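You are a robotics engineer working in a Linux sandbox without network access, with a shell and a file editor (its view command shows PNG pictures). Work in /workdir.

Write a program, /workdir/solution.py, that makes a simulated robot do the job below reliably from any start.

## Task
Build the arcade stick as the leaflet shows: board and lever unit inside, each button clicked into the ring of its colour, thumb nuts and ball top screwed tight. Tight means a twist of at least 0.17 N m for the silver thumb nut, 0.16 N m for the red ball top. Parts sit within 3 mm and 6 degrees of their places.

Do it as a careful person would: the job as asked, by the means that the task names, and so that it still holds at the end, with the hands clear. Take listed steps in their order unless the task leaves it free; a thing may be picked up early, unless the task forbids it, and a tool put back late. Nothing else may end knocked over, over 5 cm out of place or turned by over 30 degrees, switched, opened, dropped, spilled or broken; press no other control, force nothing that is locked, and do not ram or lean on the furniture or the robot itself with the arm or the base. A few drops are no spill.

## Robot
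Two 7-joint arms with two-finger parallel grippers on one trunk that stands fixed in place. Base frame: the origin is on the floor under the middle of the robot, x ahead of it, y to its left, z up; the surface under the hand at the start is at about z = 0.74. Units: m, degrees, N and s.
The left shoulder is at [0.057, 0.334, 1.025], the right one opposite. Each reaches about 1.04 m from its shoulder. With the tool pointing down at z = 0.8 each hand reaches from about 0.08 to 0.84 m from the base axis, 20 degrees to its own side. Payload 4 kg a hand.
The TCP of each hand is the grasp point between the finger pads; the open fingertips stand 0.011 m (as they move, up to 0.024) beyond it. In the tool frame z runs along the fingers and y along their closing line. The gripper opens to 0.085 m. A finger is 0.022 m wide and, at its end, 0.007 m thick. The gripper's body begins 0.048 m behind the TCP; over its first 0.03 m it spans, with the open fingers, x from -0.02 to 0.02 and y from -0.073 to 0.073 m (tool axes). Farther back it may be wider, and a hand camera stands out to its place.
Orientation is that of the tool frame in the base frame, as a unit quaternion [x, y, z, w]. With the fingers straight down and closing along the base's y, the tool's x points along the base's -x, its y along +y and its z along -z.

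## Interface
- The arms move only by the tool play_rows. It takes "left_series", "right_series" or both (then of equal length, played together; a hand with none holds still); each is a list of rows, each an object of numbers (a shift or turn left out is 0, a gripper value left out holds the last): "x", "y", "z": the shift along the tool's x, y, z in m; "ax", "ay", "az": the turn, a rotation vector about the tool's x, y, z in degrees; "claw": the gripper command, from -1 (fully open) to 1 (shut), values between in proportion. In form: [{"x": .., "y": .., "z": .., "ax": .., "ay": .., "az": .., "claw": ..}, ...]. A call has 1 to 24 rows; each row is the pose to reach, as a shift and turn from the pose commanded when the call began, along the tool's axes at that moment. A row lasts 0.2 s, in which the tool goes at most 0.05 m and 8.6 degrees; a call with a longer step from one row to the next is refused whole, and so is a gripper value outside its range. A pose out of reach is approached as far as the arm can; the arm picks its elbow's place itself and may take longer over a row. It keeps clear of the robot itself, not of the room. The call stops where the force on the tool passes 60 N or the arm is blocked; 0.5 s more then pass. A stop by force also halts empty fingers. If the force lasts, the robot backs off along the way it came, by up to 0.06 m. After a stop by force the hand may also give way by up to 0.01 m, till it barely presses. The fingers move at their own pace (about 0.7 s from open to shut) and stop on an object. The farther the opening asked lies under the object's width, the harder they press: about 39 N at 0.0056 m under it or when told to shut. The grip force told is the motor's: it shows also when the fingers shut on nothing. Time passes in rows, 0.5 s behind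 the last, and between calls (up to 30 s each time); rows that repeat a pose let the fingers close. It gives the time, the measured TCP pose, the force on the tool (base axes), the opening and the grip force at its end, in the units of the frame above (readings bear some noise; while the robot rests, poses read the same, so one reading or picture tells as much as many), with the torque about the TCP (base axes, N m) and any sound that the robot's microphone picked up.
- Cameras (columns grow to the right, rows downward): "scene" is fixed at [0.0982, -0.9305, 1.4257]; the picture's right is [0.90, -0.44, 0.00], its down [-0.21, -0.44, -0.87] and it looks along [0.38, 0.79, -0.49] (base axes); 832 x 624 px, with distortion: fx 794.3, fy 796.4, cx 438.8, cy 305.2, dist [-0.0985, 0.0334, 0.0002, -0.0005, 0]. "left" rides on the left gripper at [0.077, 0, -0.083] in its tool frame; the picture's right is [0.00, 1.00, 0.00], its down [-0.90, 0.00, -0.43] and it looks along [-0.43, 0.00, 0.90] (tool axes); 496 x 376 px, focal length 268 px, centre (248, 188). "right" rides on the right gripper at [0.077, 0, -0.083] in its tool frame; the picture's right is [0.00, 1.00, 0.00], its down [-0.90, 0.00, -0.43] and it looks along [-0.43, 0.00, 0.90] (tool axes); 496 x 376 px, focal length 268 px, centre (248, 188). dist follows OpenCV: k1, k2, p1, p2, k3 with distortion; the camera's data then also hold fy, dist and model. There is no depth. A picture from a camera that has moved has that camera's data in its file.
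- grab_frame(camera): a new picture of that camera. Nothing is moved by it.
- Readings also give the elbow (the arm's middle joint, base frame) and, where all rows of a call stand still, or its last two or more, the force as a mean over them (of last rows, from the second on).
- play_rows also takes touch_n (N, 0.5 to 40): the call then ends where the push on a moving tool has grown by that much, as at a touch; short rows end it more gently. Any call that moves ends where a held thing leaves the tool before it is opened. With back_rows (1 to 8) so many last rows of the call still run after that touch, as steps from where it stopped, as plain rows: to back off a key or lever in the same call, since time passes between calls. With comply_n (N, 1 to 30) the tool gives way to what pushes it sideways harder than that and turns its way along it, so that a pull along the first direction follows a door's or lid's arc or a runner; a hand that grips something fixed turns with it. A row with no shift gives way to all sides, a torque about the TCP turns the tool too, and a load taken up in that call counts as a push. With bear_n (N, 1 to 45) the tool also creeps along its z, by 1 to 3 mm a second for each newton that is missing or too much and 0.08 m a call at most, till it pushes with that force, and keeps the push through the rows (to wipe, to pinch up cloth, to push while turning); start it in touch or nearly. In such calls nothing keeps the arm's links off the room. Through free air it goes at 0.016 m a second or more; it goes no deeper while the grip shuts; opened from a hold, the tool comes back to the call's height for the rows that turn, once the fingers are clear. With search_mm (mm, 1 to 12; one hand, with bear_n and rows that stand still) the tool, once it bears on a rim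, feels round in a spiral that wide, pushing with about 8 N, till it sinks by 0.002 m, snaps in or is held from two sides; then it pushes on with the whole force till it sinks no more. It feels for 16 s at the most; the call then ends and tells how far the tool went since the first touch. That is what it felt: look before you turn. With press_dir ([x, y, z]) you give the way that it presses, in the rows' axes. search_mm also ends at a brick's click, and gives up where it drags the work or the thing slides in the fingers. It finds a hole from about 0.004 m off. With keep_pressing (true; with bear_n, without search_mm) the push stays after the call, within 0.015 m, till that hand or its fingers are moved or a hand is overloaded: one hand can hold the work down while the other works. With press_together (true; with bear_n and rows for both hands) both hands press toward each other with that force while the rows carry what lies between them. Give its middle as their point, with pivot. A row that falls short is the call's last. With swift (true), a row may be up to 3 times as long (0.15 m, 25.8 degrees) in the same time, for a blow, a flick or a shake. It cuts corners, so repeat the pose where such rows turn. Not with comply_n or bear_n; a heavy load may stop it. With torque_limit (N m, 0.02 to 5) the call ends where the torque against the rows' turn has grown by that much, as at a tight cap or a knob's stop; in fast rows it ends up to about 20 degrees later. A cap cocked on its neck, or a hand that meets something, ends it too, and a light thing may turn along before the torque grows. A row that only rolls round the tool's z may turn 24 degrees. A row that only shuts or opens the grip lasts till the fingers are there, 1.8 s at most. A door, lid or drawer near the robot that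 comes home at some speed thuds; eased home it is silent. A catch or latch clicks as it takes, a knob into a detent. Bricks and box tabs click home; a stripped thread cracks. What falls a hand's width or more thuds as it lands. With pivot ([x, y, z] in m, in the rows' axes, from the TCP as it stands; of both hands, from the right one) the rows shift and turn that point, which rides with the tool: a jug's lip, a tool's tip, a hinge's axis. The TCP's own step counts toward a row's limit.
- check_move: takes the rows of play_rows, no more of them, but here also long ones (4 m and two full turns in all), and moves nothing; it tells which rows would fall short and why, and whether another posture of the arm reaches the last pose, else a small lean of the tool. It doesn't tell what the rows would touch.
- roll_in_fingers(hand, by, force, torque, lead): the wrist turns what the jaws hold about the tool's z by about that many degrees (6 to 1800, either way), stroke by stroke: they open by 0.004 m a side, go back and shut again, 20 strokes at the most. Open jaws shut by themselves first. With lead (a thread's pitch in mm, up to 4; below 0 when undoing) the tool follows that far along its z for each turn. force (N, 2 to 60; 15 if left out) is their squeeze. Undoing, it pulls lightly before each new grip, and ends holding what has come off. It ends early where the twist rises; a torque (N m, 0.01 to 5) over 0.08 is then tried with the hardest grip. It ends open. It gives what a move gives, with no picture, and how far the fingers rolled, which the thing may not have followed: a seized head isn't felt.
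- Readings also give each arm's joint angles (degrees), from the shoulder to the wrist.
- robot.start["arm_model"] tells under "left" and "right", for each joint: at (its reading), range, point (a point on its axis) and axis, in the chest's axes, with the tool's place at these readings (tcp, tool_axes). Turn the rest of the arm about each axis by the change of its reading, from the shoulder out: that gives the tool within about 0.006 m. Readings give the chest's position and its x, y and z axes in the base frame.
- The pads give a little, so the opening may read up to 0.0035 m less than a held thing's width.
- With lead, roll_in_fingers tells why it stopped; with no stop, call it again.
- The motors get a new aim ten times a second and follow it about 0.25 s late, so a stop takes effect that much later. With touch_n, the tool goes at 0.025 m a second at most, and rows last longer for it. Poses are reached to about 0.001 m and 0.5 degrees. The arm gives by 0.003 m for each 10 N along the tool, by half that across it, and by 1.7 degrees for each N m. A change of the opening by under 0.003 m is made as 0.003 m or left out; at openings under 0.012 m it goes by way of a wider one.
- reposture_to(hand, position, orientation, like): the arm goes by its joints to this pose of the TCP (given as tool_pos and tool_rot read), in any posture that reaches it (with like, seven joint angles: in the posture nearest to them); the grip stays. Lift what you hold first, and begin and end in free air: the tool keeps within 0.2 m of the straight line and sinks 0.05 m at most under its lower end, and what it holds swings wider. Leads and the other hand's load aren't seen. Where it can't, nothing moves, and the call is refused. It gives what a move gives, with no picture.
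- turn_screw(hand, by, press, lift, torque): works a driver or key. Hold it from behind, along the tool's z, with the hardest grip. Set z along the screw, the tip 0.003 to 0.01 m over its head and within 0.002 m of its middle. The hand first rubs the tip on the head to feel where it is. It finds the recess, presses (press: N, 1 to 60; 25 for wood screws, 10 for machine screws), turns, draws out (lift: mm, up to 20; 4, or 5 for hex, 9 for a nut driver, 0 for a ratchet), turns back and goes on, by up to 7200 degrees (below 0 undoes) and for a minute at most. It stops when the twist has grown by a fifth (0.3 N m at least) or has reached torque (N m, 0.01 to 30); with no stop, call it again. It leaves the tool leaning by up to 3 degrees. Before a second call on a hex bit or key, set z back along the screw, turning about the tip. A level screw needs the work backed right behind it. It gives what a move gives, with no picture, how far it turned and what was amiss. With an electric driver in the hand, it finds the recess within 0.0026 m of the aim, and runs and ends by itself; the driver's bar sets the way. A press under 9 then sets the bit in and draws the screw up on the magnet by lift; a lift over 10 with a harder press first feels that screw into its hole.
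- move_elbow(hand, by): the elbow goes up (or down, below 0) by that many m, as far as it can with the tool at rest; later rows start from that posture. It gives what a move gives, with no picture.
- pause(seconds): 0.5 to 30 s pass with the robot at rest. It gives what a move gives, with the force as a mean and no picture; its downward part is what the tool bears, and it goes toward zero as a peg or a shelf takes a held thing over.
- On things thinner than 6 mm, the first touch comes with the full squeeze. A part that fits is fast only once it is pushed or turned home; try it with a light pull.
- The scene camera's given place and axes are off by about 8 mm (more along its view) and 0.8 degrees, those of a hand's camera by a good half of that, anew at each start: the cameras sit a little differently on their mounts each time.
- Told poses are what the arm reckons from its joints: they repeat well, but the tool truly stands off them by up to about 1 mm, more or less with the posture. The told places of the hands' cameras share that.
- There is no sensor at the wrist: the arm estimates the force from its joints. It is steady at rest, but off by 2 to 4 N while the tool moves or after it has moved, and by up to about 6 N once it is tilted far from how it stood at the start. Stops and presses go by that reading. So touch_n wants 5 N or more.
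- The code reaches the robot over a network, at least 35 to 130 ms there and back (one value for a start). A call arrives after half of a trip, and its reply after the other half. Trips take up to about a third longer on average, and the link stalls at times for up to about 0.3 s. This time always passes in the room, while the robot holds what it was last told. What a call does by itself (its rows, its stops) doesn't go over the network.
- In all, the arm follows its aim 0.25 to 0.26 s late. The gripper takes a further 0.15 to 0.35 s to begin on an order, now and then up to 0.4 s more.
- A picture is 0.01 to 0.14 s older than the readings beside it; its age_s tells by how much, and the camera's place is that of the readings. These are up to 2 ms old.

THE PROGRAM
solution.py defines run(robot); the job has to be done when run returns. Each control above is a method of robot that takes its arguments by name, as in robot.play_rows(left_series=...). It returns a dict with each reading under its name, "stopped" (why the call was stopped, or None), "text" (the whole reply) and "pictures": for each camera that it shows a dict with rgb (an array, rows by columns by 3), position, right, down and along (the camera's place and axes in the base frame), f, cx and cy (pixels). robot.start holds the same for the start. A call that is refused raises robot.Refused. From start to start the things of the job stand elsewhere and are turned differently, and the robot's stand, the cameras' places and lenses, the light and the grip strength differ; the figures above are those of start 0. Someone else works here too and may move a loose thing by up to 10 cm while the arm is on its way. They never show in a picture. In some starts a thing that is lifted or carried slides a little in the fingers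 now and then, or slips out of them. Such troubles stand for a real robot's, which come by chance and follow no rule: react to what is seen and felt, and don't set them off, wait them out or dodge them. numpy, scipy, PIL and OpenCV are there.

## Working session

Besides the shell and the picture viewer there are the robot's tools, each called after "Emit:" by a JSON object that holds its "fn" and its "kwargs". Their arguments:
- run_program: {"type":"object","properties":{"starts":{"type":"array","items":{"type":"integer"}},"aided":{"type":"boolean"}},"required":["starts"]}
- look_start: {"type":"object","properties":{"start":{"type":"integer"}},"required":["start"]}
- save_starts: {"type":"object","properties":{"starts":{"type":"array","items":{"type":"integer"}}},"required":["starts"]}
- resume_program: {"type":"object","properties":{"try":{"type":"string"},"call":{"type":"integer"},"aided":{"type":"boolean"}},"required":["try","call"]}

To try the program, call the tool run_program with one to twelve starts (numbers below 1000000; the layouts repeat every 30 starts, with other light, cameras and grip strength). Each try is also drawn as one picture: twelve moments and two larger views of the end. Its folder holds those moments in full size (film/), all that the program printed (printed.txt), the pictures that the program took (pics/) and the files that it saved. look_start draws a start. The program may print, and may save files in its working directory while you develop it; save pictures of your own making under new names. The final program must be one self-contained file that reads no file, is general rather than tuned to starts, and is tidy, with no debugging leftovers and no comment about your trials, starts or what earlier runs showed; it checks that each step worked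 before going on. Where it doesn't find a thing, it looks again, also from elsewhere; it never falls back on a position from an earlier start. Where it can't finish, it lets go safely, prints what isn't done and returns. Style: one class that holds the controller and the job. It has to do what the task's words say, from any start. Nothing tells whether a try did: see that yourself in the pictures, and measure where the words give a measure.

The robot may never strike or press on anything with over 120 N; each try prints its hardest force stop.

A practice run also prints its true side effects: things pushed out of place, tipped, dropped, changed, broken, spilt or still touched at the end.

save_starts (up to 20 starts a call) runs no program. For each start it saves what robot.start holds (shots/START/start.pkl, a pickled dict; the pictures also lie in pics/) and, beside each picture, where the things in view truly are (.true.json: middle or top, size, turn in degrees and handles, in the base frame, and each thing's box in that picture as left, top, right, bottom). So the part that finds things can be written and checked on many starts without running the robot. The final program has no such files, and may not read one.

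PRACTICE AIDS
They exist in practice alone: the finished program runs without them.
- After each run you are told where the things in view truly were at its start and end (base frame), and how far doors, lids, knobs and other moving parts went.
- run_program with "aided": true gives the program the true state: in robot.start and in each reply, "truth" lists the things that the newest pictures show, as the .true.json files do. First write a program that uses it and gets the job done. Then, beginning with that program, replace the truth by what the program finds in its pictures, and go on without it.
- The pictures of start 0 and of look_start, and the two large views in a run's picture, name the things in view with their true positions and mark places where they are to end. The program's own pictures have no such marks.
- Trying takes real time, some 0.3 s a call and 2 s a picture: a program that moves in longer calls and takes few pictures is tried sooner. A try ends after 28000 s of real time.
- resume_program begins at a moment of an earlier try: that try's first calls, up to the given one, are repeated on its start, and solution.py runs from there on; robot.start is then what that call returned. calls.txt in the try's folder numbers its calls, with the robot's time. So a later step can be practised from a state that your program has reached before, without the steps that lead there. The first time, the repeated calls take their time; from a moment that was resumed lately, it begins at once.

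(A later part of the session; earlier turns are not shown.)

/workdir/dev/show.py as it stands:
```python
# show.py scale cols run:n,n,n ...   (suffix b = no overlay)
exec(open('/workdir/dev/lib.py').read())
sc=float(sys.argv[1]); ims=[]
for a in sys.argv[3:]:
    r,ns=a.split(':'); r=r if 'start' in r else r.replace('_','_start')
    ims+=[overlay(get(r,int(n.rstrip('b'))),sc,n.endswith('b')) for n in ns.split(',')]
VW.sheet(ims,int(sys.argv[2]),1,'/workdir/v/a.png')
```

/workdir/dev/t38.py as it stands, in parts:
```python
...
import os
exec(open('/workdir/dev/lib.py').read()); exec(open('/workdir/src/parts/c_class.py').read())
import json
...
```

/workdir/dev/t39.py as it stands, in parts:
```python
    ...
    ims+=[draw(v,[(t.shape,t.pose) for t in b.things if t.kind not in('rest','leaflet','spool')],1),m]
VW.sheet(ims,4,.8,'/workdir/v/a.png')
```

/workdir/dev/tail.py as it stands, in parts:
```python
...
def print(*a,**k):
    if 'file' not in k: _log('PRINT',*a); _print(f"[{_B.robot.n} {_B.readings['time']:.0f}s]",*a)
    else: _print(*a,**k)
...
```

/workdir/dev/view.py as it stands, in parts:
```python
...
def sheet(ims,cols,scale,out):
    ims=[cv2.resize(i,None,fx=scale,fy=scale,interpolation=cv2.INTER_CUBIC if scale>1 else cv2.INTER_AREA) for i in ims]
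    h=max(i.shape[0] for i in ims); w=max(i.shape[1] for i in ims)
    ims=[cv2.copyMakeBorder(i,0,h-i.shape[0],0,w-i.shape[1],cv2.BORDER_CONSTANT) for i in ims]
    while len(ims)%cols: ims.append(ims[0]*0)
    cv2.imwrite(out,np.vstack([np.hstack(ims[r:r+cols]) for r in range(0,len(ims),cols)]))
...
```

Emit:
{"fn": "run_program", "kwargs": {"starts": [217,219,1009,230,231,232,233,234,236,237,238,239]}}

```text
start 217: the program ran to its end; ended at 1315 s after 738 calls; force stops 0; side effects: none; picture: runs/042_start217/film.png
truly, at the start (base frame, m): arcade stick case middle [0.624, 0.165, 0.774], turned -89.0 degrees; encoder board middle [0.461, 0.429, 0.745], turned -53.0 degrees; lever unit middle [0.48, 0.546, 0.78], turned 80.0 degrees; top panel middle [0.653, 0.557, 0.764], turned -94.0 degrees; shaft cover middle [0.487, -0.247, 0.754], turned 71.0 degrees; dust washer middle [0.628, -0.027, 0.754], turned -68.0 degrees; silver thumb nut middle [0.46, 0.283, 0.746], turned -145.0 degrees; silver thumb nut middle [0.442, 0.043, 0.746], turned 19.0 degrees; silver thumb nut middle [0.768, 0.134, 0.746], turned 106.0 degrees; silver thumb nut middle [0.774, 0.004, 0.746], turned -103.0 degrees; red arcade button middle [0.718, -0.029, 0.755], turned -92.0 degrees; yellow arcade button middle [0.474, 0.1, 0.755], turned -136.0 degrees; green arcade button middle [0.601, -0.198, 0.755], turned -145.0 degrees; blue arcade button middle [0.498, -0.119, 0.755], turned -90.0 degrees; red arcade button middle [0.509, -0.022, 0.755], turned 30.0 degrees; yellow arcade button middle [0.758, 0.215, 0.755], turned 109.0 degrees
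truly, at the end (base frame, m): arcade stick case middle [0.609, 0.172, 0.774], turned -89.0 degrees; top panel middle [0.608, 0.172, 0.794], turned -89.0 degrees; shaft cover middle [0.599, 0.25, 0.806], turned 110.0 degrees; dust washer middle [0.6, 0.25, 0.798], turned -48.0 degrees; silver thumb nut middle [0.684, 0.296, 0.803], turned 136.0 degrees; silver thumb nut middle [0.689, 0.05, 0.803], turned 79.0 degrees; silver thumb nut middle [0.533, 0.047, 0.803], turned 80.0 degrees; silver thumb nut middle [0.528, 0.293, 0.803], turned -141.0 degrees; red arcade button middle [0.575, 0.18, 0.792], turned -80.0 degrees; yellow arcade button middle [0.628, 0.142, 0.792], turned -175.0 degrees; green arcade button middle [0.629, 0.103, 0.792], turned -78.0 degrees; blue arcade button middle [0.626, 0.064, 0.792], turned -49.0 degrees; red arcade button middle [0.614, 0.181, 0.792], turned 54.0 degrees; yellow arcade button middle [0.589, 0.141, 0.792], turned 84.0 degrees; green arcade button middle [0.59, 0.102, 0.792], turned -146.0 degrees; blue arcade button middle [0.587, 0.063, 0.792], turned 65.0 degrees
[361 725s] Trying again: the white button is not where it was.
[372 752s] Trying again: the white button is not where it was.
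[411 818s] Trying again: the white button is not where it was.
[734 1308s] The arcade stick is built.

start 219: the program ran to its end; ended at 1268 s after 692 calls; force stops 0; side effects: none; picture: runs/042_start219/film.png
truly, at the start (base frame, m): arcade stick case middle [0.556, 0.266, 0.774], turned -82.0 degrees; encoder board middle [0.388, 0.489, 0.745], turned -78.0 degrees; lever unit middle [0.384, 0.63, 0.78], turned -10.0 degrees; top panel middle [0.538, 0.61, 0.764], turned -84.0 degrees; shaft cover middle [0.554, -0.229, 0.754], turned 160.0 degrees; dust washer middle [0.735, 0.096, 0.754], turned -79.0 degrees; silver thumb nut middle [0.319, 0.509, 0.746], turned -3.0 degrees; silver thumb nut middle [0.396, 0.331, 0.746], turned -177.0 degrees; silver thumb nut middle [0.417, 0.083, 0.746], turned 129.0 degrees; silver thumb nut middle [0.393, 0.188, 0.746], turned -90.0 degrees; red arcade button middle [0.476, 0.028, 0.755], turned -19.0 degrees; yellow arcade button middle [0.533, -0.061, 0.755], turned 50.0 degrees; green arcade button middle [0.362, 0.047, 0.755], turned -123.0 degrees; blue arcade button middle [0.398, -0.076, 0.755], turned -112.0 degrees; red arcade button middle [0.54, -0.15, 0.755], turned 125.0 degrees; yellow arcade button middle [0.655, 0.035, 0.755], turned 13.0 degrees
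truly, at the end (base frame, m): arcade stick case middle [0.556, 0.266, 0.774], turned -82.0 degrees; top panel middle [0.556, 0.266, 0.794], turned -82.0 degrees; shaft cover middle [0.538, 0.342, 0.806], turned -171.0 degrees; dust washer middle [0.538, 0.341, 0.798], turned -62.0 degrees; silver thumb nut middle [0.617, 0.398, 0.803], turned -83.0 degrees; silver thumb nut middle [0.65, 0.154, 0.803], turned -136.0 degrees; silver thumb nut middle [0.462, 0.377, 0.803], turned 53.0 degrees; silver thumb nut middle [0.496, 0.133, 0.803], turned -131.0 degrees; red arcade button middle [0.56, 0.274, 0.792], turned 10.0 degrees; yellow arcade button middle [0.58, 0.238, 0.792], turned 74.0 degrees; green arcade button middle [0.546, 0.194, 0.792], turned -94.0 degrees; blue arcade button middle [0.548, 0.155, 0.792], turned 6.0 degrees; red arcade button middle [0.522, 0.269, 0.792], turned -179.0 degrees; yellow arcade button middle [0.541, 0.232, 0.792], turned 29.0 degrees; green arcade button middle [0.585, 0.199, 0.792], turned -24.0 degrees; blue arcade button middle [0.586, 0.16, 0.792], turned 129.0 degrees
[51 92s] Trying again: the lever is not where it was.
[342 704s] Trying again: the white button is not where it was.
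[482 911s] Trying again: the red button is not where it was.
[689 1261s] The arcade stick is built.

start 1009: the program ran to its end; ended at 1132 s after 658 calls; force stops 0; side effects: none; picture: runs/042_start1009/film.png
truly, at the start (base frame, m): arcade stick case middle [0.59, 0.113, 0.774], turned -88.0 degrees; encoder board middle [0.436, 0.323, 0.745], turned 167.0 degrees; lever unit middle [0.438, 0.451, 0.78], turned 117.0 degrees; top panel middle [0.622, 0.473, 0.764], turned -88.0 degrees; shaft cover middle [0.733, 0.111, 0.754], turned -122.0 degrees; dust washer middle [0.644, -0.083, 0.754], turned -83.0 degrees; silver thumb nut middle [0.393, 0.117, 0.746], turned -39.0 degrees; silver thumb nut middle [0.446, 0.103, 0.746], turned -95.0 degrees; silver thumb nut middle [0.451, 0.248, 0.746], turned 32.0 degrees; silver thumb nut middle [0.445, 0.189, 0.746], turned -54.0 degrees; red arcade button middle [0.75, -0.239, 0.755], turned 82.0 degrees; yellow arcade button middle [0.482, -0.345, 0.755], turned -84.0 degrees; green arcade button middle [0.617, -0.273, 0.755], turned -102.0 degrees; blue arcade button middle [0.565, -0.137, 0.755], turned 8.0 degrees; red arcade button middle [0.575, -0.08, 0.755], turned 171.0 degrees; yellow arcade button middle [0.483, -0.131, 0.755], turned -4.0 degrees
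truly, at the end (base frame, m): arcade stick case middle [0.579, 0.119, 0.774], turned -89.0 degrees; top panel middle [0.579, 0.12, 0.794], turned -89.0 degrees; shaft cover middle [0.569, 0.197, 0.806], turned -134.0 degrees; dust washer middle [0.569, 0.197, 0.798], turned -61.0 degrees; silver thumb nut middle [0.661, -0.002, 0.803], turned 44.0 degrees; silver thumb nut middle [0.498, 0.24, 0.803], turned -149.0 degrees; silver thumb nut middle [0.654, 0.244, 0.803], turned -9.0 degrees; silver thumb nut middle [0.505, -0.006, 0.803], turned -97.0 degrees; red arcade button middle [0.545, 0.127, 0.792], turned 101.0 degrees; yellow arcade button middle [0.56, 0.088, 0.792], turned 47.0 degrees; green arcade button middle [0.561, 0.049, 0.792], turned -24.0 degrees; blue arcade button middle [0.597, 0.011, 0.792], turned 59.0 degrees; red arcade button middle [0.584, 0.128, 0.792], turned -167.0 degrees; yellow arcade button middle [0.599, 0.089, 0.792], turned -96.0 degrees; green arcade button middle [0.6, 0.05, 0.792], turned 125.0 degrees; blue arcade button middle [0.558, 0.01, 0.792], turned -102.0 degrees
[654 1124s] The arcade stick is built.

start 230: the program ran to its end; ended at 1230 s after 660 calls; force stops 0; side effects: none; picture: runs/042_start230/film.png
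truly, at the start (base frame, m): arcade stick case middle [0.559, 0.182, 0.774], turned -81.0 degrees; encoder board middle [0.426, 0.375, 0.745], turned 39.0 degrees; lever unit middle [0.383, 0.523, 0.78], turned -29.0 degrees; top panel middle [0.575, 0.511, 0.764], turned -82.0 degrees; shaft cover middle [0.762, 0.03, 0.754], turned 46.0 degrees; dust washer middle [0.587, -0.01, 0.754], turned -64.0 degrees; silver thumb nut middle [0.394, 0.144, 0.746], turned 85.0 degrees; silver thumb nut middle [0.707, 0.158, 0.746], turned 118.0 degrees; silver thumb nut middle [0.52, -0.037, 0.746], turned -23.0 degrees; silver thumb nut middle [0.396, 0.284, 0.746], turned -132.0 degrees; red arcade button middle [0.497, -0.219, 0.755], turned 61.0 degrees; yellow arcade button middle [0.389, 0.21, 0.755], turned 99.0 degrees; green arcade button middle [0.68, -0.126, 0.755], turned -141.0 degrees; blue arcade button middle [0.406, 0.056, 0.755], turned -124.0 degrees; red arcade button middle [0.477, -0.146, 0.755], turned 5.0 degrees; yellow arcade button middle [0.544, -0.303, 0.755], turned -178.0 degrees
truly, at the end (base frame, m): arcade stick case middle [0.559, 0.183, 0.774], turned -81.0 degrees; top panel middle [0.559, 0.183, 0.794], turned -81.0 degrees; shaft cover middle [0.539, 0.259, 0.806], turned 20.0 degrees; dust washer middle [0.539, 0.259, 0.798], turned -35.0 degrees; silver thumb nut middle [0.655, 0.074, 0.803], turned 90.0 degrees; silver thumb nut middle [0.462, 0.292, 0.803], turned 75.0 degrees; silver thumb nut middle [0.501, 0.049, 0.803], turned -55.0 degrees; silver thumb nut middle [0.616, 0.317, 0.803], turned 157.0 degrees; red arcade button middle [0.525, 0.186, 0.792], turned 48.0 degrees; yellow arcade button middle [0.583, 0.156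, 0.792], turned 94.0 degrees; green arcade button middle [0.589, 0.117, 0.792], turned -153.0 degrees; blue arcade button middle [0.591, 0.078, 0.792], turned 26.0 degrees; red arcade button middle [0.563, 0.192, 0.792], turned 33.0 degrees; yellow arcade button middle [0.545, 0.15, 0.792], turned -97.0 degrees; green arcade button middle [0.551, 0.111, 0.792], turned 69.0 degrees; blue arcade button middle [0.553, 0.072, 0.792], turned -84.0 degrees
[578 1054s] Trying again: the ball is not where it was.
[656 1221s] The arcade stick is built.

start 231: the program ran to its end; ended at 1057 s after 633 calls; force stops 0; side effects: none; picture: runs/042_start231/film.png
truly, at the start (base frame, m): arcade stick case middle [0.526, 0.257, 0.774], turned -83.0 degrees; encoder board middle [0.376, 0.471, 0.745], turned 177.0 degrees; lever unit middle [0.345, 0.625, 0.78], turned -25.0 degrees; top panel middle [0.532, 0.562, 0.764], turned -79.0 degrees; shaft cover middle [0.606, -0.21, 0.754], turned -128.0 degrees; dust washer middle [0.543, -0.012, 0.754], turned -114.0 degrees; silver thumb nut middle [0.364, 0.286, 0.746], turned 103.0 degrees; silver thumb nut middle [0.348, 0.163, 0.746], turned 90.0 degrees; silver thumb nut middle [0.613, 0.075, 0.746], turned -23.0 degrees; silver thumb nut middle [0.355, 0.218, 0.746], turned -173.0 degrees; red arcade button middle [0.369, 0.037, 0.755], turned -83.0 degrees; yellow arcade button middle [0.466, -0.106, 0.755], turned 1.0 degrees; green arcade button middle [0.498, 0.068, 0.755], turned -8.0 degrees; blue arcade button middle [0.426, 0.027, 0.755], turned -175.0 degrees; red arcade button middle [0.443, -0.286, 0.755], turned -41.0 degrees; yellow arcade button middle [0.504, -0.202, 0.755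], turned 93.0 degrees
truly, at the end (base frame, m): arcade stick case middle [0.526, 0.257, 0.774], turned -83.0 degrees; top panel middle [0.525, 0.257, 0.794], turned -83.0 degrees; shaft cover middle [0.509, 0.333, 0.806], turned -89.0 degrees; dust washer middle [0.509, 0.333, 0.798], turned -80.0 degrees; silver thumb nut middle [0.589, 0.388, 0.803], turned 39.0 degrees; silver thumb nut middle [0.463, 0.125, 0.803], turned 50.0 degrees; silver thumb nut middle [0.434, 0.37, 0.803], turned -29.0 degrees; silver thumb nut middle [0.618, 0.144, 0.803], turned -131.0 degrees; red arcade button middle [0.53, 0.265, 0.792], turned -45.0 degrees; yellow arcade button middle [0.549, 0.228, 0.792], turned 49.0 degrees; green arcade button middle [0.553, 0.189, 0.792], turned 5.0 degrees; blue arcade button middle [0.554, 0.15, 0.792], turned -163.0 degrees; red arcade button middle [0.492, 0.261, 0.792], turned 9.0 degrees; yellow arcade button middle [0.51, 0.224, 0.792], turned 119.0 degrees; green arcade button middle [0.515, 0.185, 0.792], turned 47.0 degrees; blue arcade button middle [0.515, 0.146, 0.792], turned -18.0 degrees
[630 1052s] The arcade stick is built.

start 232: the program ran to its end; ended at 1209 s after 699 calls; force stops 0; side effects: none; picture: runs/042_start232/film.png
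truly, at the start (base frame, m): arcade stick case middle [0.676, 0.164, 0.774], turned -88.0 degrees; encoder board middle [0.659, 0.379, 0.745], turned 14.0 degrees; lever unit middle [0.533, 0.638, 0.78], turned -154.0 degrees; top panel middle [0.723, 0.501, 0.764], turned -92.0 degrees; shaft cover middle [0.48, 0.08, 0.754], turned -117.0 degrees; dust washer middle [0.717, -0.03, 0.754], turned -96.0 degrees; silver thumb nut middle [0.514, 0.387, 0.746], turned 128.0 degrees; silver thumb nut middle [0.416, 0.044, 0.746], turned 124.0 degrees; silver thumb nut middle [0.499, 0.151, 0.746], turned 133.0 degrees; silver thumb nut middle [0.485, 0.218, 0.746], turned 99.0 degrees; red arcade button middle [0.413, -0.241, 0.755], turned -7.0 degrees; yellow arcade button middle [0.557, -0.268, 0.755], turned 143.0 degrees; green arcade button middle [0.51, -0.041, 0.755], turned 39.0 degrees; blue arcade button middle [0.43, -0.138, 0.755], turned -148.0 degrees; red arcade button middle [0.563, -0.116, 0.755], turned 122.0 degrees; yellow arcade button middle [0.573, -0.021, 0.755], turned 1.0 degrees
truly, at the end (base frame, m): arcade stick case middle [0.636, 0.18, 0.774], turned -88.0 degrees; top panel middle [0.635, 0.181, 0.794], turned -88.0 degrees; shaft cover middle [0.625, 0.258, 0.806], turned -106.0 degrees; dust washer middle [0.624, 0.258, 0.798], turned -73.0 degrees; silver thumb nut middle [0.563, 0.054, 0.803], turned 127.0 degrees; silver thumb nut middle [0.719, 0.06, 0.803], turned -6.0 degrees; silver thumb nut middle [0.553, 0.3, 0.803], turned 83.0 degrees; silver thumb nut middle [0.709, 0.306, 0.803], turned 65.0 degrees; red arcade button middle [0.641, 0.189, 0.792], turned 36.0 degrees; yellow arcade button middle [0.618, 0.149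, 0.792], turned -122.0 degrees; green arcade button middle [0.619, 0.11, 0.792], turned 60.0 degrees; blue arcade button middle [0.656, 0.073, 0.792], turned -119.0 degrees; red arcade button middle [0.602, 0.187, 0.792], turned 96.0 degrees; yellow arcade button middle [0.657, 0.151, 0.792], turned 76.0 degrees; green arcade button middle [0.658, 0.112, 0.792], turned -115.0 degrees; blue arcade button middle [0.617, 0.071, 0.792], turned -55.0 degrees
[695 1201s] The arcade stick is built.

start 233: the program ran to its end; ended at 1295 s after 724 calls; force stops 0; side effects: none; picture: runs/042_start233/film.png
truly, at the start (base frame, m): arcade stick case middle [0.614, 0.142, 0.774], turned 89.0 degrees; encoder board middle [0.489, 0.443, 0.745], turned -149.0 degrees; lever unit middle [0.502, 0.579, 0.78], turned -95.0 degrees; top panel middle [0.674, 0.48, 0.764], turned -99.0 degrees; shaft cover middle [0.727, -0.17, 0.754], turned 104.0 degrees; dust washer middle [0.679, -0.065, 0.754], turned -90.0 degrees; silver thumb nut middle [0.572, -0.043, 0.746], turned 32.0 degrees; silver thumb nut middle [0.761, 0.081, 0.746], turned -16.0 degrees; silver thumb nut middle [0.713, -0.121, 0.746], turned -26.0 degrees; silver thumb nut middle [0.478, -0.14, 0.746], turned -40.0 degrees; red arcade button middle [0.809, -0.179, 0.755], turned -110.0 degrees; yellow arcade button middle [0.647, -0.155, 0.755], turned 132.0 degrees; green arcade button middle [0.774, -0.043, 0.755], turned 50.0 degrees; blue arcade button middle [0.465, -0.063, 0.755], turned 18.0 degrees; red arcade button middle [0.582, -0.371, 0.755], turned -52.0 degrees; yellow arcade button middle [0.439, -0.319, 0.755], turned 159.0 degrees
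truly, at the end (base frame, m): arcade stick case middle [0.6, 0.147, 0.774], turned 89.0 degrees; top panel middle [0.6, 0.148, 0.794], turned 89.0 degrees; shaft cover middle [0.607, 0.069, 0.806], turned 115.0 degrees; dust washer middle [0.607, 0.07, 0.798], turned -80.0 degrees; silver thumb nut middle [0.524, 0.271, 0.803], turned -76.0 degrees; silver thumb nut middle [0.68, 0.269, 0.803], turned -122.0 degrees; silver thumb nut middle [0.677, 0.023, 0.803], turned -73.0 degrees; silver thumb nut middle [0.521, 0.025, 0.803], turned -71.0 degrees; red arcade button middle [0.633, 0.14, 0.792], turned -78.0 degrees; yellow arcade button middle [0.619, 0.179, 0.792], turned 59.0 degrees; green arcade button middle [0.62, 0.218, 0.792], turned -61.0 degrees; blue arcade button middle [0.585, 0.257, 0.792], turned 16.0 degrees; red arcade button middle [0.594, 0.14, 0.792], turned 3.0 degrees; yellow arcade button middle [0.58, 0.179, 0.792], turned -166.0 degrees; green arcade button middle [0.581, 0.218, 0.792], turned -98.0 degrees; blue arcade button middle [0.624, 0.257, 0.792], turned -25.0 degrees
[721 1287s] The arcade stick is built.

start 234: the program ran to its end; ended at 1292 s after 755 calls; force stops 0; side effects: none; picture: runs/042_start234/film.png
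truly, at the start (base frame, m): arcade stick case middle [0.627, 0.09, 0.774], turned -90.0 degrees; encoder board middle [0.459, 0.307, 0.745], turned -106.0 degrees; lever unit middle [0.49, 0.526, 0.78], turned -43.0 degrees; top panel middle [0.668, 0.432, 0.764], turned -91.0 degrees; shaft cover middle [0.748, -0.119, 0.754], turned 61.0 degrees; dust washer middle [0.669, -0.153, 0.754], turned -99.0 degrees; silver thumb nut middle [0.537, 0.34, 0.746], turned -37.0 degrees; silver thumb nut middle [0.764, 0.05, 0.746], turned 84.0 degrees; silver thumb nut middle [0.441, 0.204, 0.746], turned 149.0 degrees; silver thumb nut middle [0.431, -0.232, 0.746], turned 168.0 degrees; red arcade button middle [0.489, -0.069, 0.755], turned -147.0 degrees; yellow arcade button middle [0.499, -0.158, 0.755], turned 44.0 degrees; green arcade button middle [0.483, -0.356, 0.755], turned -147.0 degrees; blue arcade button middle [0.735, -0.249, 0.755], turned -22.0 degrees; red arcade button middle [0.583, -0.115, 0.755], turned 133.0 degrees; yellow arcade button middle [0.484, -0.235, 0.755], turned -177.0 degrees
truly, at the end (base frame, m): arcade stick case middle [0.592, 0.109, 0.774], turned -91.0 degrees; top panel middle [0.591, 0.109, 0.794], turned -91.0 degrees; shaft cover middle [0.585, 0.187, 0.806], turned 71.0 degrees; dust washer middle [0.584, 0.187, 0.798], turned -77.0 degrees; silver thumb nut middle [0.669, -0.015, 0.803], turned -52.0 degrees; silver thumb nut middle [0.515, 0.232, 0.803], turned 67.0 degrees; silver thumb nut middle [0.671, 0.231, 0.803], turned 52.0 degrees; silver thumb nut middle [0.513, -0.014, 0.803], turned 135.0 degrees; red arcade button middle [0.597, 0.117, 0.792], turned -123.0 degrees; yellow arcade button middle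 [0.611, 0.078, 0.792], turned 136.0 degrees; green arcade button middle [0.61, 0.039, 0.792], turned -155.0 degrees; blue arcade button middle [0.606, 0.0, 0.792], turned -162.0 degrees; red arcade button middle [0.558, 0.118, 0.792], turned 122.0 degrees; yellow arcade button middle [0.572, 0.079, 0.792], turned -61.0 degrees; green arcade button middle [0.571, 0.04, 0.792], turned -141.0 degrees; blue arcade button middle [0.567, 0.001, 0.792], turned 29.0 degrees
[752 1285s] The arcade stick is built.

start 236: the program ran to its end; ended at 1248 s after 705 calls; force stops 0; side effects: none; picture: runs/042_start236/film.png
truly, at the start (base frame, m): arcade stick case middle [0.625, 0.144, 0.774], turned -90.0 degrees; encoder board middle [0.448, 0.4, 0.745], turned -37.0 degrees; lever unit middle [0.45, 0.597, 0.78], turned -177.0 degrees; top panel middle [0.616, 0.476, 0.764], turned -81.0 degrees; shaft cover middle [0.717, -0.156, 0.754], turned 67.0 degrees; dust washer middle [0.776, -0.079, 0.754], turned -57.0 degrees; silver thumb nut middle [0.622, -0.113, 0.746], turned 12.0 degrees; silver thumb nut middle [0.446, 0.144, 0.746], turned 108.0 degrees; silver thumb nut middle [0.409, 0.224, 0.746], turned -58.0 degrees; silver thumb nut middle [0.476, 0.096, 0.746], turned 2.0 degrees; red arcade button middle [0.526, -0.261, 0.755], turned 155.0 degrees; yellow arcade button middle [0.692, -0.088, 0.755], turned -174.0 degrees; green arcade button middle [0.721, -0.205, 0.755], turned -99.0 degrees; blue arcade button middle [0.566, -0.34, 0.755], turned 40.0 degrees; red arcade button middle [0.513, -0.126, 0.755], turned -105.0 degrees; yellow arcade button middle [0.476, 0.038, 0.755], turned 130.0 degrees
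truly, at the end (base frame, m): arcade stick case middle [0.603, 0.154, 0.774], turned -90.0 degrees; top panel middle [0.602, 0.155, 0.794], turned -90.0 degrees; shaft cover middle [0.595, 0.232, 0.806], turned 97.0 degrees; dust washer middle [0.595, 0.233, 0.798], turned -34.0 degrees; silver thumb nut middle [0.525, 0.277, 0.803], turned -4.0 degrees; silver thumb nut middle [0.681, 0.031, 0.803], turned 145.0 degrees; silver thumb nut middle [0.681, 0.277, 0.803], turned -91.0 degrees; silver thumb nut middle [0.525, 0.031, 0.803], turned 139.0 degrees; red arcade button middle [0.569, 0.163, 0.792], turned -173.0 degrees; yellow arcade button middle [0.583, 0.124, 0.792], turned -96.0 degrees; green arcade button middle [0.583, 0.085, 0.792], turned 23.0 degrees; blue arcade button middle [0.579, 0.046, 0.792], turned -107.0 degrees; red arcade button middle [0.608, 0.163, 0.792], turned -75.0 degrees; yellow arcade button middle [0.622, 0.124, 0.792], turned -172.0 degrees; green arcade button middle [0.622, 0.085, 0.792], turned -120.0 degrees; blue arcade button middle [0.618, 0.046, 0.792], turned 52.0 degrees
[701 1240s] The arcade stick is built.

start 237: the program ran to its end; ended at 1185 s after 664 calls; force stops 0; side effects: none; picture: runs/042_start237/film.png
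truly, at the start (base frame, m): arcade stick case middle [0.627, 0.201, 0.774], turned -94.0 degrees; encoder board middle [0.456, 0.358, 0.745], turned 4.0 degrees; lever unit middle [0.453, 0.586, 0.78], turned 96.0 degrees; top panel middle [0.637, 0.583, 0.764], turned -93.0 degrees; shaft cover middle [0.753, 0.017, 0.754], turned 30.0 degrees; dust washer middle [0.569, 0.023, 0.754], turned -96.0 degrees; silver thumb nut middle [0.659, 0.451, 0.746], turned 179.0 degrees; silver thumb nut middle [0.452, 0.515, 0.746], turned -62.0 degrees; silver thumb nut middle [0.515, -0.066, 0.746], turned -69.0 degrees; silver thumb nut middle [0.427, 0.285, 0.746], turned 147.0 degrees; red arcade button middle [0.379, -0.215, 0.755], turned -154.0 degrees; yellow arcade button middle [0.408, 0.151, 0.755], turned 140.0 degrees; green arcade button middle [0.821, -0.049, 0.755], turned -54.0 degrees; blue arcade button middle [0.407, 0.074, 0.755], turned -67.0 degrees; red arcade button middle [0.478, 0.178, 0.755], turned 86.0 degrees; yellow arcade button middle [0.66, -0.192, 0.755], turned 49.0 degrees
truly, at the end (base frame, m): arcade stick case middle [0.628, 0.201, 0.774], turned -94.0 degrees; top panel middle [0.627, 0.201, 0.794], turned -94.0 degrees; shaft cover middle [0.625, 0.279, 0.806], turned 31.0 degrees; dust washer middle [0.624, 0.28, 0.798], turned -69.0 degrees; silver thumb nut middle [0.558, 0.329, 0.803], turned 27.0 degrees; silver thumb nut middle [0.697, 0.073, 0.803], turned -61.0 degrees; silver thumb nut middle [0.542, 0.084, 0.803], turned -94.0 degrees; silver thumb nut middle [0.713, 0.319, 0.803], turned 113.0 degrees; red arcade button middle [0.595, 0.212, 0.792], turned -148.0 degrees; yellow arcade button middle [0.645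, 0.169, 0.792], turned 118.0 degrees; green arcade button middle [0.604, 0.133, 0.792], turned -61.0 degrees; blue arcade button middle [0.636, 0.092, 0.792], turned -52.0 degrees; red arcade button middle [0.634, 0.209, 0.792], turned 97.0 degrees; yellow arcade button middle [0.607, 0.172, 0.792], turned 105.0 degrees; green arcade button middle [0.643, 0.13, 0.792], turned 100.0 degrees; blue arcade button middle [0.598, 0.094, 0.792], turned -167.0 degrees
[660 1176s] The arcade stick is built.

start 238: the program ran to its end; ended at 1360 s after 768 calls; force stops 0; side effects: none; picture: runs/042_start238/film.png
truly, at the start (base frame, m): arcade stick case middle [0.56, 0.223, 0.774], turned -93.0 degrees; encoder board middle [0.409, 0.455, 0.745], turned -89.0 degrees; lever unit middle [0.406, 0.633, 0.78], turned -75.0 degrees; top panel middle [0.584, 0.546, 0.764], turned -82.0 degrees; shaft cover middle [0.393, 0.026, 0.754], turned 57.0 degrees; dust washer middle [0.664, 0.036, 0.754], turned -75.0 degrees; silver thumb nut middle [0.397, 0.219, 0.746], turned -116.0 degrees; silver thumb nut middle [0.406, 0.091, 0.746], turned -119.0 degrees; silver thumb nut middle [0.415, 0.272, 0.746], turned 83.0 degrees; silver thumb nut middle [0.692, 0.257, 0.746], turned -180.0 degrees; red arcade button middle [0.546, -0.068, 0.755], turned 158.0 degrees; yellow arcade button middle [0.521, -0.188, 0.755], turned 149.0 degrees; green arcade button middle [0.463, -0.284, 0.755], turned -89.0 degrees; blue arcade button middle [0.45, -0.113, 0.755], turned -78.0 degrees; red arcade button middle [0.394, -0.101, 0.755], turned 95.0 degrees; yellow arcade button middle [0.389, -0.26, 0.755], turned 39.0 degrees
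truly, at the end (base frame, m): arcade stick case middle [0.56, 0.222, 0.774], turned -93.0 degrees; top panel middle [0.561, 0.222, 0.794], turned -93.0 degrees; shaft cover middle [0.557, 0.301, 0.806], turned 178.0 degrees; dust washer middle [0.557, 0.3, 0.798], turned -58.0 degrees; silver thumb nut middle [0.632, 0.095, 0.803], turned -97.0 degrees; silver thumb nut middle [0.476, 0.104, 0.803], turned -87.0 degrees; silver thumb nut middle [0.645, 0.341, 0.803], turned 6.0 degrees; silver thumb nut middle [0.489, 0.349, 0.803], turned 142.0 degrees; red arcade button middle [0.528, 0.232, 0.792], turned 143.0 degrees; yellow arcade button middle [0.54, 0.193, 0.792], turned -172.0 degrees; green arcade button middle [0.538, 0.154, 0.792], turned -42.0 degrees; blue arcade button middle [0.571, 0.113, 0.792], turned 135.0 degrees; red arcade button middle [0.567, 0.23, 0.792], turned 131.0 degrees; yellow arcade button middle [0.579, 0.19, 0.792], turned 84.0 degrees; green arcade button middle [0.577, 0.151, 0.792], turned 136.0 degrees; blue arcade button middle [0.532, 0.115, 0.792], turned -149.0 degrees
[99 153s] Trying again: the nut slipped out of the fingers.
[233 444s] Trying again: the nut is not where it was.
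[400 772s] Trying again: the white button slid in the fingers.
[666 1158s] Trying again: the panel does not take the washer.
[765 1353s] The arcade stick is built.

start 239: the program ran to its end; ended at 1249 s after 722 calls; force stops 0; side effects: none; picture: runs/042_start239/film.png
truly, at the start (base frame, m): arcade stick case middle [0.615, 0.14, 0.774], turned -91.0 degrees; encoder board middle [0.46, 0.367, 0.745], turned 11.0 degrees; lever unit middle [0.46, 0.602, 0.78], turned 17.0 degrees; top panel middle [0.661, 0.463, 0.764], turned -90.0 degrees; shaft cover middle [0.509, -0.058, 0.754], turned 49.0 degrees; dust washer middle [0.722, -0.051, 0.754], turned -109.0 degrees; silver thumb nut middle [0.455, -0.03, 0.746], turned 3.0 degrees; silver thumb nut middle [0.448, 0.239, 0.746], turned 42.0 degrees; silver thumb nut middle [0.462, -0.187, 0.746], turned 81.0 degrees; silver thumb nut middle [0.434, 0.294, 0.746], turned -120.0 degrees; red arcade button middle [0.814, -0.196, 0.755], turned -76.0 degrees; yellow arcade button middle [0.553, -0.278, 0.755], turned -99.0 degrees; green arcade button middle [0.627, -0.15, 0.755], turned 41.0 degrees; blue arcade button middle [0.72, -0.162, 0.755], turned -158.0 degrees; red arcade button middle [0.455, 0.114, 0.755], turned 32.0 degrees; yellow arcade button middle [0.456, -0.298, 0.755], turned 82.0 degrees
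truly, at the end (base frame, m): arcade stick case middle [0.599, 0.147, 0.774], turned -91.0 degrees; top panel middle [0.598, 0.148, 0.794], turned -91.0 degrees; shaft cover middle [0.592, 0.225, 0.806], turned 68.0 degrees; dust washer middle [0.592, 0.225, 0.798], turned -88.0 degrees; silver thumb nut middle [0.519, 0.025, 0.803], turned -20.0 degrees; silver thumb nut middle [0.675, 0.022, 0.803], turned -137.0 degrees; silver thumb nut middle [0.523, 0.271, 0.803], turned -12.0 degrees; silver thumb nut middle [0.679, 0.268, 0.803], turned -163.0 degrees; red arcade button middle [0.565, 0.156, 0.792], turned -48.0 degrees; yellow arcade button middle [0.579, 0.117, 0.792], turned -13.0 degrees; green arcade button middle [0.617, 0.077, 0.792], turned 96.0 degrees; blue arcade button middle [0.573, 0.039, 0.792], turned -101.0 degrees; red arcade button middle [0.604, 0.155, 0.792], turned 31.0 degrees; yellow arcade button middle [0.618, 0.116, 0.792], turned 143.0 degrees; green arcade button middle [0.578, 0.078, 0.792], turned -84.0 degrees; blue arcade button middle [0.612, 0.038, 0.792], turned -61.0 degrees
[220 420s] Trying again: the nut is not where it was.
[719 1242s] The arcade stick is built.
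```

```bash
cd /workdir && cat > dev/ends.py <<'EOF'
# ends.py RUN : last hand view (after the ball) and the scene's end picture, cropped
exec(open('/workdir/dev/lib.py').read())
ims=[]
for d in sorted(glob.glob(f'/workdir/runs/{sys.argv[1]}_start*')):
    fs=sorted(glob.glob(d+'/film/*'))
    if len(sys.argv)>2: print(fs); break
    im=cv2.imread([f for f in fs if 'end' not in f.split('/')[-1]][-1]); 
    im=cv2.resize(im,(400,300),interpolation=cv2.INTER_AREA); cv2.putText(im,d.split('start')[-1],(3,14),0,.5,(255,0,255),1); ims.append(im)
if ims: VW.sheet(ims,4,1,'/workdir/v/a.png')
EOF
python dev/ends.py 042 x; W=190 ./lg 042_238 625 700 | grep -v look_around | head -90
```

```text
['/workdir/runs/042_start1009/film/00_0s.png', '/workdir/runs/042_start1009/film/01_57s.png', '/workdir/runs/042_start1009/film/02_94s.png', '/workdir/runs/042_start1009/film/03_120s.png', '/workdir/runs/042_start1009/film/04_174s.png', '/workdir/runs/042_start1009/film/05_255s.png', '/workdir/runs/042_start1009/film/06_366s.png', '/workdir/runs/042_start1009/film/07_511s.png', '/workdir/runs/042_start1009/film/08_710s.png', '/workdir/runs/042_start1009/film/09_830s.png', '/workdir/runs/042_start1009/film/10_970s.png', '/workdir/runs/042_start1009/film/11_1132s.png']
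625 1082s l ease/move 1 [556.9 300.4 856.5] y-33 l0 e [0. 0.3 -0.1] F [0.3 -0.2 1.8] Tz 0.04 w36.4 g49 J-105
626 1083s l ease/move 5 [557.2 300. 840.] y-33 l0 e [0.3 -0.1 -0.6] F [-0.1 0.2 1.4] Tz 0.09 w36.4 g49 J-104
627 1088s l ease 21 [557. 301.8 839.8] y-33 l0 e [1. -0. 0.1] F [0.4 0.1 2.1] Tz 0.03 w36.4 g49 J-104
628 1092s l ease 15 [557.5 300.3 839.3] y-33 l0 e [0.6 0.2 0.2] F [0.3 0.6 0.8] Tz -0.11 w35.3 g49 J-104
629 1093s l ease/move 6 [557.9 300.4 838.5] y-33 l0 e [1. 0.3 15.4] F [1.7 0.9 0.6] Tz 0.02 w35.3 g50 J-104 STOP stopped in row 3 (left hand): the force on the tool changed by as much as was
630 1094s l insert/pull_clear/move 5 [556.7 299.7 862.5] y-33 l1 e [-1.2 -0.7 0.5] F [0.3 0.1 0.8] Tz -0.2 w35.3 g49 J-105
631 1095s l insert/travel/rise/move 1 [556.9 300. 883.8] y-33 l0 e [-1. -0.4 0.2] F [0.7 0.7 0.8] Tz -0.09 w35.3 g50 J-106
632 1096s l insert/travel 3 [556.2 299.9 883.8] y-33 l0 e [-0.7 -0.2 0.2] F [0.8 0.5 0.3] Tz -0.08 w35.3 g50 J-107
633 1096s FIT insert/check_hold/measure_hold d [-0.19 0.1 0.] at [-0.01 0.16 20.9] yaw -60.10 n 36 sup 0.67
633 1096s FIT insert/confirm d [0.3 -0.03 -0.02] r [0. 0. -0.02] at [560.72 221.83 792.13] yaw -93.18 n 357 sup 0.86
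634 1097s l ease/move 1 [557.9 299.6 856.1] y-33 l0 e [0. -0.5 -0.4] F [1.1 0.2 1.] Tz 0.13 w35.3 g49 J-105
635 1099s l ease/move 4 [557.8 299.9 840.4] y-33 l0 e [-0.1 -0.2 -0.1] F [1.1 0.8 -0.4] Tz 0.29 w35.3 g49 J-105
636 1104s l ease 21 [557.3 300.9 839.3] y-33 l0 e [0.3 -0.9 -0.4] F [0.4 0.1 1.3] Tz 0.06 w35.3 g49 J-104
637 1107s l ease 15 [557.6 300.2 839.3] y-33 l0 e [-0.3 0.1 0.3] F [1.3 0. 0.7] Tz 0.05 w35.3 g49 J-105
638 1108s l ease/move 6 [558.7 299.4 838.2] y-33 l0 e [0.8 -0.7 15.2] F [0.9 1.7 1.4] Tz -0.01 w35.3 g49 J-104 STOP stopped in row 3 (left hand): the force on the tool changed by as much as 
639 1110s l insert/pull_clear/move 5 [557.3 299.5 862.2] y-33 l0 e [-1.4 0.1 0.5] F [-0.6 0.7 1.4] Tz -0.11 w35.3 g49 J-106
640 1111s l insert/travel/rise/move 1 [557.5 299.7 883.4] y-33 l0 e [-1.2 0.3 -0.1] F [0.6 -0.9 2.1] Tz -0.02 w35.3 g50 J-107
641 1112s l insert/travel 3 [556.3 300.6 884.1] y-33 l1 e [-0.8 0.5 0.6] F [-0.2 -0.1 1.9] Tz -0.05 w35.3 g50 J-107
642 1112s FIT insert/check_hold/measure_hold d [-0.05 0.03 0.] at [0.04 0.13 20.9] yaw -60.10 n 36 sup 0.69
642 1112s FIT insert/confirm d [-0.05 -0.02 0.02] r [0. 0. 0.01] at [560.67 221.81 792.15] yaw -93.17 n 363 sup 0.87
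643 1113s l ease/move 1 [555.4 300.6 856.8] y-33 l0 e [-0.8 0.5 0.2] F [0. 0.6 0.9] Tz 0.29 w35.3 g49 J-105
644 1115s l ease/move 5 [555. 300.3 840.] y-33 l1 e [-1.2 0.2 -0.6] F [-0.1 1.2 0.1] Tz 0.26 w35.3 g49 J-104
645 1119s l ease 21 [554.2 302.2 839.3] y-33 l0 e [-1.1 0.4 -0.4] F [0.2 -0.7 0.8] Tz 0.1 w35.3 g50 J-104
646 1123s l ease 15 [555.5 300.9 839.3] y-33 l1 e [-0.7 0.8 0.2] F [0.6 0.7 0.3] Tz 0.11 w35.3 g50 J-104
647 1124s l ease/move 6 [555.4 301.1 838.8] y-33 l1 e [-0.8 1. 15.7] F [0.5 0.3 0.5] Tz -0.03 w35.3 g50 J-104 STOP stopped in row 3 (left hand): the force on the tool changed by as much as w
648 1126s l insert/pull_clear/move 5 [555.2 300. 862.1] y-33 l1 e [-0.2 -1.1 -0.2] F [-0.1 0.7 -1.3] Tz -0.05 w35.3 g50 J-105
649 1127s l insert/travel/rise/move 1 [555.5 299.7 883.8] y-33 l1 e [0.1 -1.4 0.2] F [-0.9 1.8 0.9] Tz -0.12 w35.3 g49 J-107
650 1128s l insert/travel 3 [556.6 299.3 883.4] y-33 l0 e [-0.4 -0.8 -0.2] F [-0.4 2. -0.2] Tz -0.08 w35.3 g50 J-107
651 1128s FIT insert/check_hold/measure_hold d [-0.14 0.12 0.] at [-0.08 0.24 20.9] yaw -60.10 n 36 sup 0.64
651 1128s FIT insert/confirm d [-0.02 0.05 0.09] r [0. 0. 0.02] at [560.65 221.86 792.25] yaw -93.15 n 360 sup 0.87
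652 1129s l ease/move 1 [557. 300.1 856.5] y-33 l0 e [0.1 -0.8 -0.2] F [0.8 -0.2 0.9] Tz 0.0 w35.3 g50 J-106
653 1130s l ease/move 4 [557.4 300.3 839.8] y-33 l0 e [0.5 -0.6 -0.9] F [0.3 -1.3 1.7] Tz 0.2 w35.3 g50 J-105
654 1135s l ease 21 [555.9 302.2 839.4] y-33 l0 e [-0.1 -0.4 -0.4] F [0.3 0.1 -0.2] Tz 0.07 w35.3 g49 J-104
655 1139s l ease 15 [557.1 300.8 838.9] y-33 l0 e [0.2 -0.1 -0.3] F [-0.2 1.5 0.] Tz -0.06 w35.3 g49 J-105
656 1140s l ease/move 6 [558.2 300.6 838.5] y-33 l0 e [1.3 -0.3 15.3] F [-0.2 1.5 0.7] Tz 0.04 w35.3 g50 J-105 STOP stopped in row 3 (left hand): the force on the tool changed by as much as 
657 1142s l insert/pull_clear/move 5 [556.7 299.9 861.3] y-33 l0 e [-1.5 -0.7 -0.7] F [0. 0.9 -0.1] Tz -0.04 w35.3 g49 J-106
658 1142s l insert/travel/rise/move 1 [557.4 300.6 883.9] y-33 l0 e [-0.8 0. 0.2] F [-0.4 0.5 0.2] Tz -0.13 w35.3 g49 J-108
659 1144s l insert/travel 3 [555.9 300.4 883.2] y-33 l0 e [-1. 0.3 -0.5] F [0.1 0.2 0.3] Tz -0.03 w35.3 g49 J-107
660 1144s FIT insert/check_hold/measure_hold d [-0.1 -0.05 0.] at [-0.1 0.13 20.9] yaw -60.10 n 36 sup 0.67
660 1144s FIT insert/confirm d [-0. 0. 0.] r [0. 0. -0.02] at [560.64 221.86 792.25] yaw -93.17 n 357 sup 0.86
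661 1145s l ease/move 1 [555.4 299. 856.2] y-33 l1 e [-1.4 -0.4 -0.5] F [0.2 -0.1 0.] Tz 0.0 w35.3 g49 J-106
662 1146s l ease/move 5 [555.7 298.7 840.2] y-33 l0 e [-1.1 -0.7 -0.5] F [0.6 1. 0.9] Tz 0.14 w35.3 g49 J-105
663 1151s l ease 21 [555.2 300.5 840.] y-33 l1 e [-0.8 -0.6 0.2] F [0.2 0.4 -0.9] Tz 0.08 w35.3 g50 J-105
664 1155s l ease 15 [555.9 299.1 839.1] y-33 l1 e [-0.9 -0.3 -0.1] F [-1.8 0.3 0.2] Tz 0.03 w35.3 g49 J-105
665 1156s l ease/move 6 [557.1 299.8 838.8] y-33 l1 e [0.3 0.4 15.6] F [-0.4 0.4 1.] Tz 0.11 w35.3 g49 J-105 STOP stopped in row 3 (left hand): the force on the tool changed by as much as wa
666 1158s l insert/pull_clear/move 5 [556.1 299.1 862.7] y-33 l1 e [-1. -0.7 0.4] F [0. 0.4 -0.4] Tz -0.16 w35.3 g50 J-106
666 1158s PRINT Trying again: the panel does not take the washer.
667 1158s l put_back/set_down/travel/rise/move 1 [555.8 299.2 867.1] y-33 l1 e [-1.3 -0.6 -0.1] F [-0.1 0.7 -0.3] Tz -0.09 w35.3 g49 J-107
668 1161s l put_back/set_down/travel 11 [662.2 34.7 813.3] y-60 l0 e [-1.2 -0.4 -0.6] F [0.2 0.9 1.] Tz 0.05 w34.9 g49 J-124
669 1163s l put_back/set_down/move 8 [663. 34.7 773.7] y-60 l0 e [-0.4 -0.4 -0.9] F [-0.5 0.7 -0.2] Tz 0.23 w34.9 g49 J-123
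670 1165s l put_back/set_down/let_go/fing 1 [663. 34.5 773.8] y-60 l0 e [-0.4 -0.6 -0.8] F [-0.4 0.6 -0.1] Tz 0.22 w46.8 g0 J-123
671 1166s l put_back/set_down/let_go/rise/move 2 [663. 34.7 814.4] y-60 l0 e [-0.4 -0.4 -0.2] F [0.2 1.8 -0.7] Tz -0.11 w46.8 g0 J-124
680 1190s l travel 20 [555.7 298.6 940.5] y135 l0 e [-0.3 -0.4 0.6] F [1. 0.4 0.3] Tz -0.07 w85.3 g0 J60
681 1193s l take/travel 12 [663. 35.2 872.7] y110 l0 e [-0.5 0.1 -0.4] F [1.2 0.5 0.8] Tz 0.03 w52.6 g0 J54
683 1196s l take/travel 5 [661.5 35.7 807.3] y110 l0 e [-0.3 -0.4 -0.8] F [-0.5 -0.1 -0.2] Tz 0.08 w52.6 g0 J56
684 1196s FIT take/confirm d [0.14 -0.11 0.] at [661.94 35.95 753.] yaw -0.00 n 44 sup 0.84
685 1196s l take/move 1 [661.4 36.1 800.4] y110 l0 e [-0.5 0.2 -0.7] F [-0.7 0.8 2.6] Tz 0.14 w52.6 g0 J56
686 1198s l take/move 6 [661.7 35.8 772.5] y110 l0 e [-0.2 -0.1 -0.6] F [0.4 0.7 1.] Tz 0.19 w52.6 g0 J56
687 1200s l take/close_on/fing 1 [661.8 35.9 772.5] y110 l0 e [-0.1 -0. -0.6] F [0.1 0.6 1.2] Tz 0.19 w36.7 g50 J56
688 1200s FIT take/measure_hold d [-0.33 -0.14 0.] at [-0.3 -0.31 19.5] yaw 109.95 n 37 sup 0.81
689 1201s l insert/travel/rise/move 4 [661.7 35.9 881.7] y110 l0 e [-0.2 -0. -0.6] F [0.1 1.6 -1.3] Tz 0.04 w36.7 g50 J54
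690 1204s l insert/travel 10 [557. 299.4 881.8] y137 l0 e [-0. -0.3 -0.5] F [-1. 0.4 1.] Tz 0.03 w36.7 g50 J61
691 1204s FIT insert/check_hold/measure_hold d [-0.01 0.62 0.] at [-0.3 0.31 19.5] yaw 109.95 n 37 sup 0.81
691 1204s FIT insert/confirm d [0.01 -0.4 -0.07] r [0. 0. -0.02] at [560.65 221.46 792.19] yaw -93.20 n 356 sup 0.76
692 1205s l ease/move 1 [557. 299.9 855.7] y137 l0 e [-0.3 0.3 0.5] F [-1.4 -0.4 1.2] Tz 0.0 w36.7 g50 J63
693 1206s l ease/move 5 [557.4 299.5 839.9] y137 l0 e [0.1 -0.1 0.7] F [-1.1 0.8 3.3] Tz 0.24 w36.7 g50 J64
694 1211s l ease 21 [556.9 301.3 838.] y137 l0 e [0.5 0. -0.3] F [0.6 0.6 -2.] Tz 0.03 w36.7 g50 J64
695 1215s l ease 15 [557.1 300.2 838.] y137 l0 e [-0.2 0.6 0.3] F [1.5 -0.1 1.5] Tz -0.01 w36.7 g51 J64
696 1217s l ease/move 6 [557.4 299.5 821.4] y137 l0 e [0.1 -0.1 -0.3] F [-1.4 0.6 0.5] Tz 0.17 w36.7 g49 J64
697 1218s l let_go/fing 1 [557.5 299.5 821.6] y137 l0 e [0.2 -0.1 -0.1] F [-1.3 0.5 0.5] Tz 0.17 w47.5 g0 J64
698 1219s l let_go/rise/move 2 [556.6 299.1 861.8] y137 l0 e [-0.7 -0.5 0.1] F [-0.4 -0.2 -0.4] Tz -0.07 w47.5 g0 J63
699 1220s l travel/rise/move 1 [557.4 299.4 871.9] y137 l0 e [0.1 -0.2 0.2] F [0.8 1.1 0.2] Tz -0.1 w47.5 g0 J62
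700 1221s l travel 3 [557.6 299.4 871.8] y137 l0 e [0.3 -0.2 0.1] F [0.8 1.1 0.3] Tz -0.09 w85.3 g0 J62
```

```bash
cd /workdir && W=190 ./lg 042_238 610 625; python dev/show.py 1 3 042_238:617,621,624,642,688,701
```

```text
610 1064s l let_go/rise/move 2 [557.2 299.7 874.8] y-33 l0 e [0.5 -0.4 -0.2] F [0.9 -0.3 -0.8] Tz -0.15 w22.3 g0 J-106
611 1064s l travel/rise/move 1 [556.8 300.1 884.5] y-33 l0 e [0.1 -0. -0.5] F [-1. -1. 1.4] Tz -0.08 w22.3 g0 J-106
612 1066s l travel 3 [557. 300.1 884.4] y-33 l0 e [0.3 -0. -0.6] F [-1.1 -0.8 1.1] Tz -0.08 w85.3 g0 J-106
613 1066s STEP 18 washer cover (0, 0, 5.0) real 1480
614 1070s l take/travel 10 [663.6 34.5 873.2] y-60 l0 e [0.1 -0.3 0.1] F [-0.1 1.5 -0.7] Tz 0.09 w51.8 g0 J-125
616 1072s l take/travel 5 [663.2 34.9 808.] y-60 l0 e [-0.3 0. -0.1] F [-1.3 -1.5 0.9] Tz 0.16 w51.8 g0 J-123
617 1072s FIT take/confirm d [-0.02 0.2 0.] at [663.51 35.08 753.] yaw -0.00 n 45 sup 0.89
618 1073s l take/move 1 [663.9 34.8 801.1] y-60 l0 e [0.4 -0.3 0.] F [-0.7 0. -0.1] Tz 0.05 w51.8 g0 J-123
619 1075s l take/move 6 [663.8 35.7 773.1] y-60 l0 e [0.3 0.6 0.] F [-0.7 -0.9 0.4] Tz 0.23 w51.8 g0 J-122
620 1076s l take/close_on/fing 1 [664.2 35.2 773.9] y-60 l0 e [0.7 0.1 0.8] F [-1. 0.2 2.8] Tz 0.12 w36.4 g49 J-122
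621 1076s FIT take/measure_hold d [-0.01 0.87 0.] at [0.27 0.28 20.9] yaw -60.10 n 37 sup 0.86
622 1078s l insert/travel/rise/move 4 [663.3 36. 883.7] y-60 l0 e [-0.2 0.9 -0.1] F [0.8 1.1 -0.8] Tz -0.02 w36.4 g49 J-126
623 1080s l insert/travel 10 [556.9 300.1 884.1] y-33 l0 e [-0.3 0.4 0.3] F [-0.2 -0.1 0.4] Tz -0.02 w36.4 g50 J-106
624 1080s FIT insert/check_hold/measure_hold d [-0.16 -0.46 0.] at [0.11 -0.18 20.9] yaw -60.10 n 37 sup 0.95
624 1080s FIT insert/confirm d [-0.31 0.16 -0.25] r [0. 0. 0.02] at [560.42 221.86 792.15] yaw -93.17 n 349 sup 0.89
625 1082s l ease/move 1 [556.9 300.4 856.5] y-33 l0 e [0. 0.3 -0.1] F [0.3 -0.2 1.8] Tz 0.04 w36.4 g49 J-105
```

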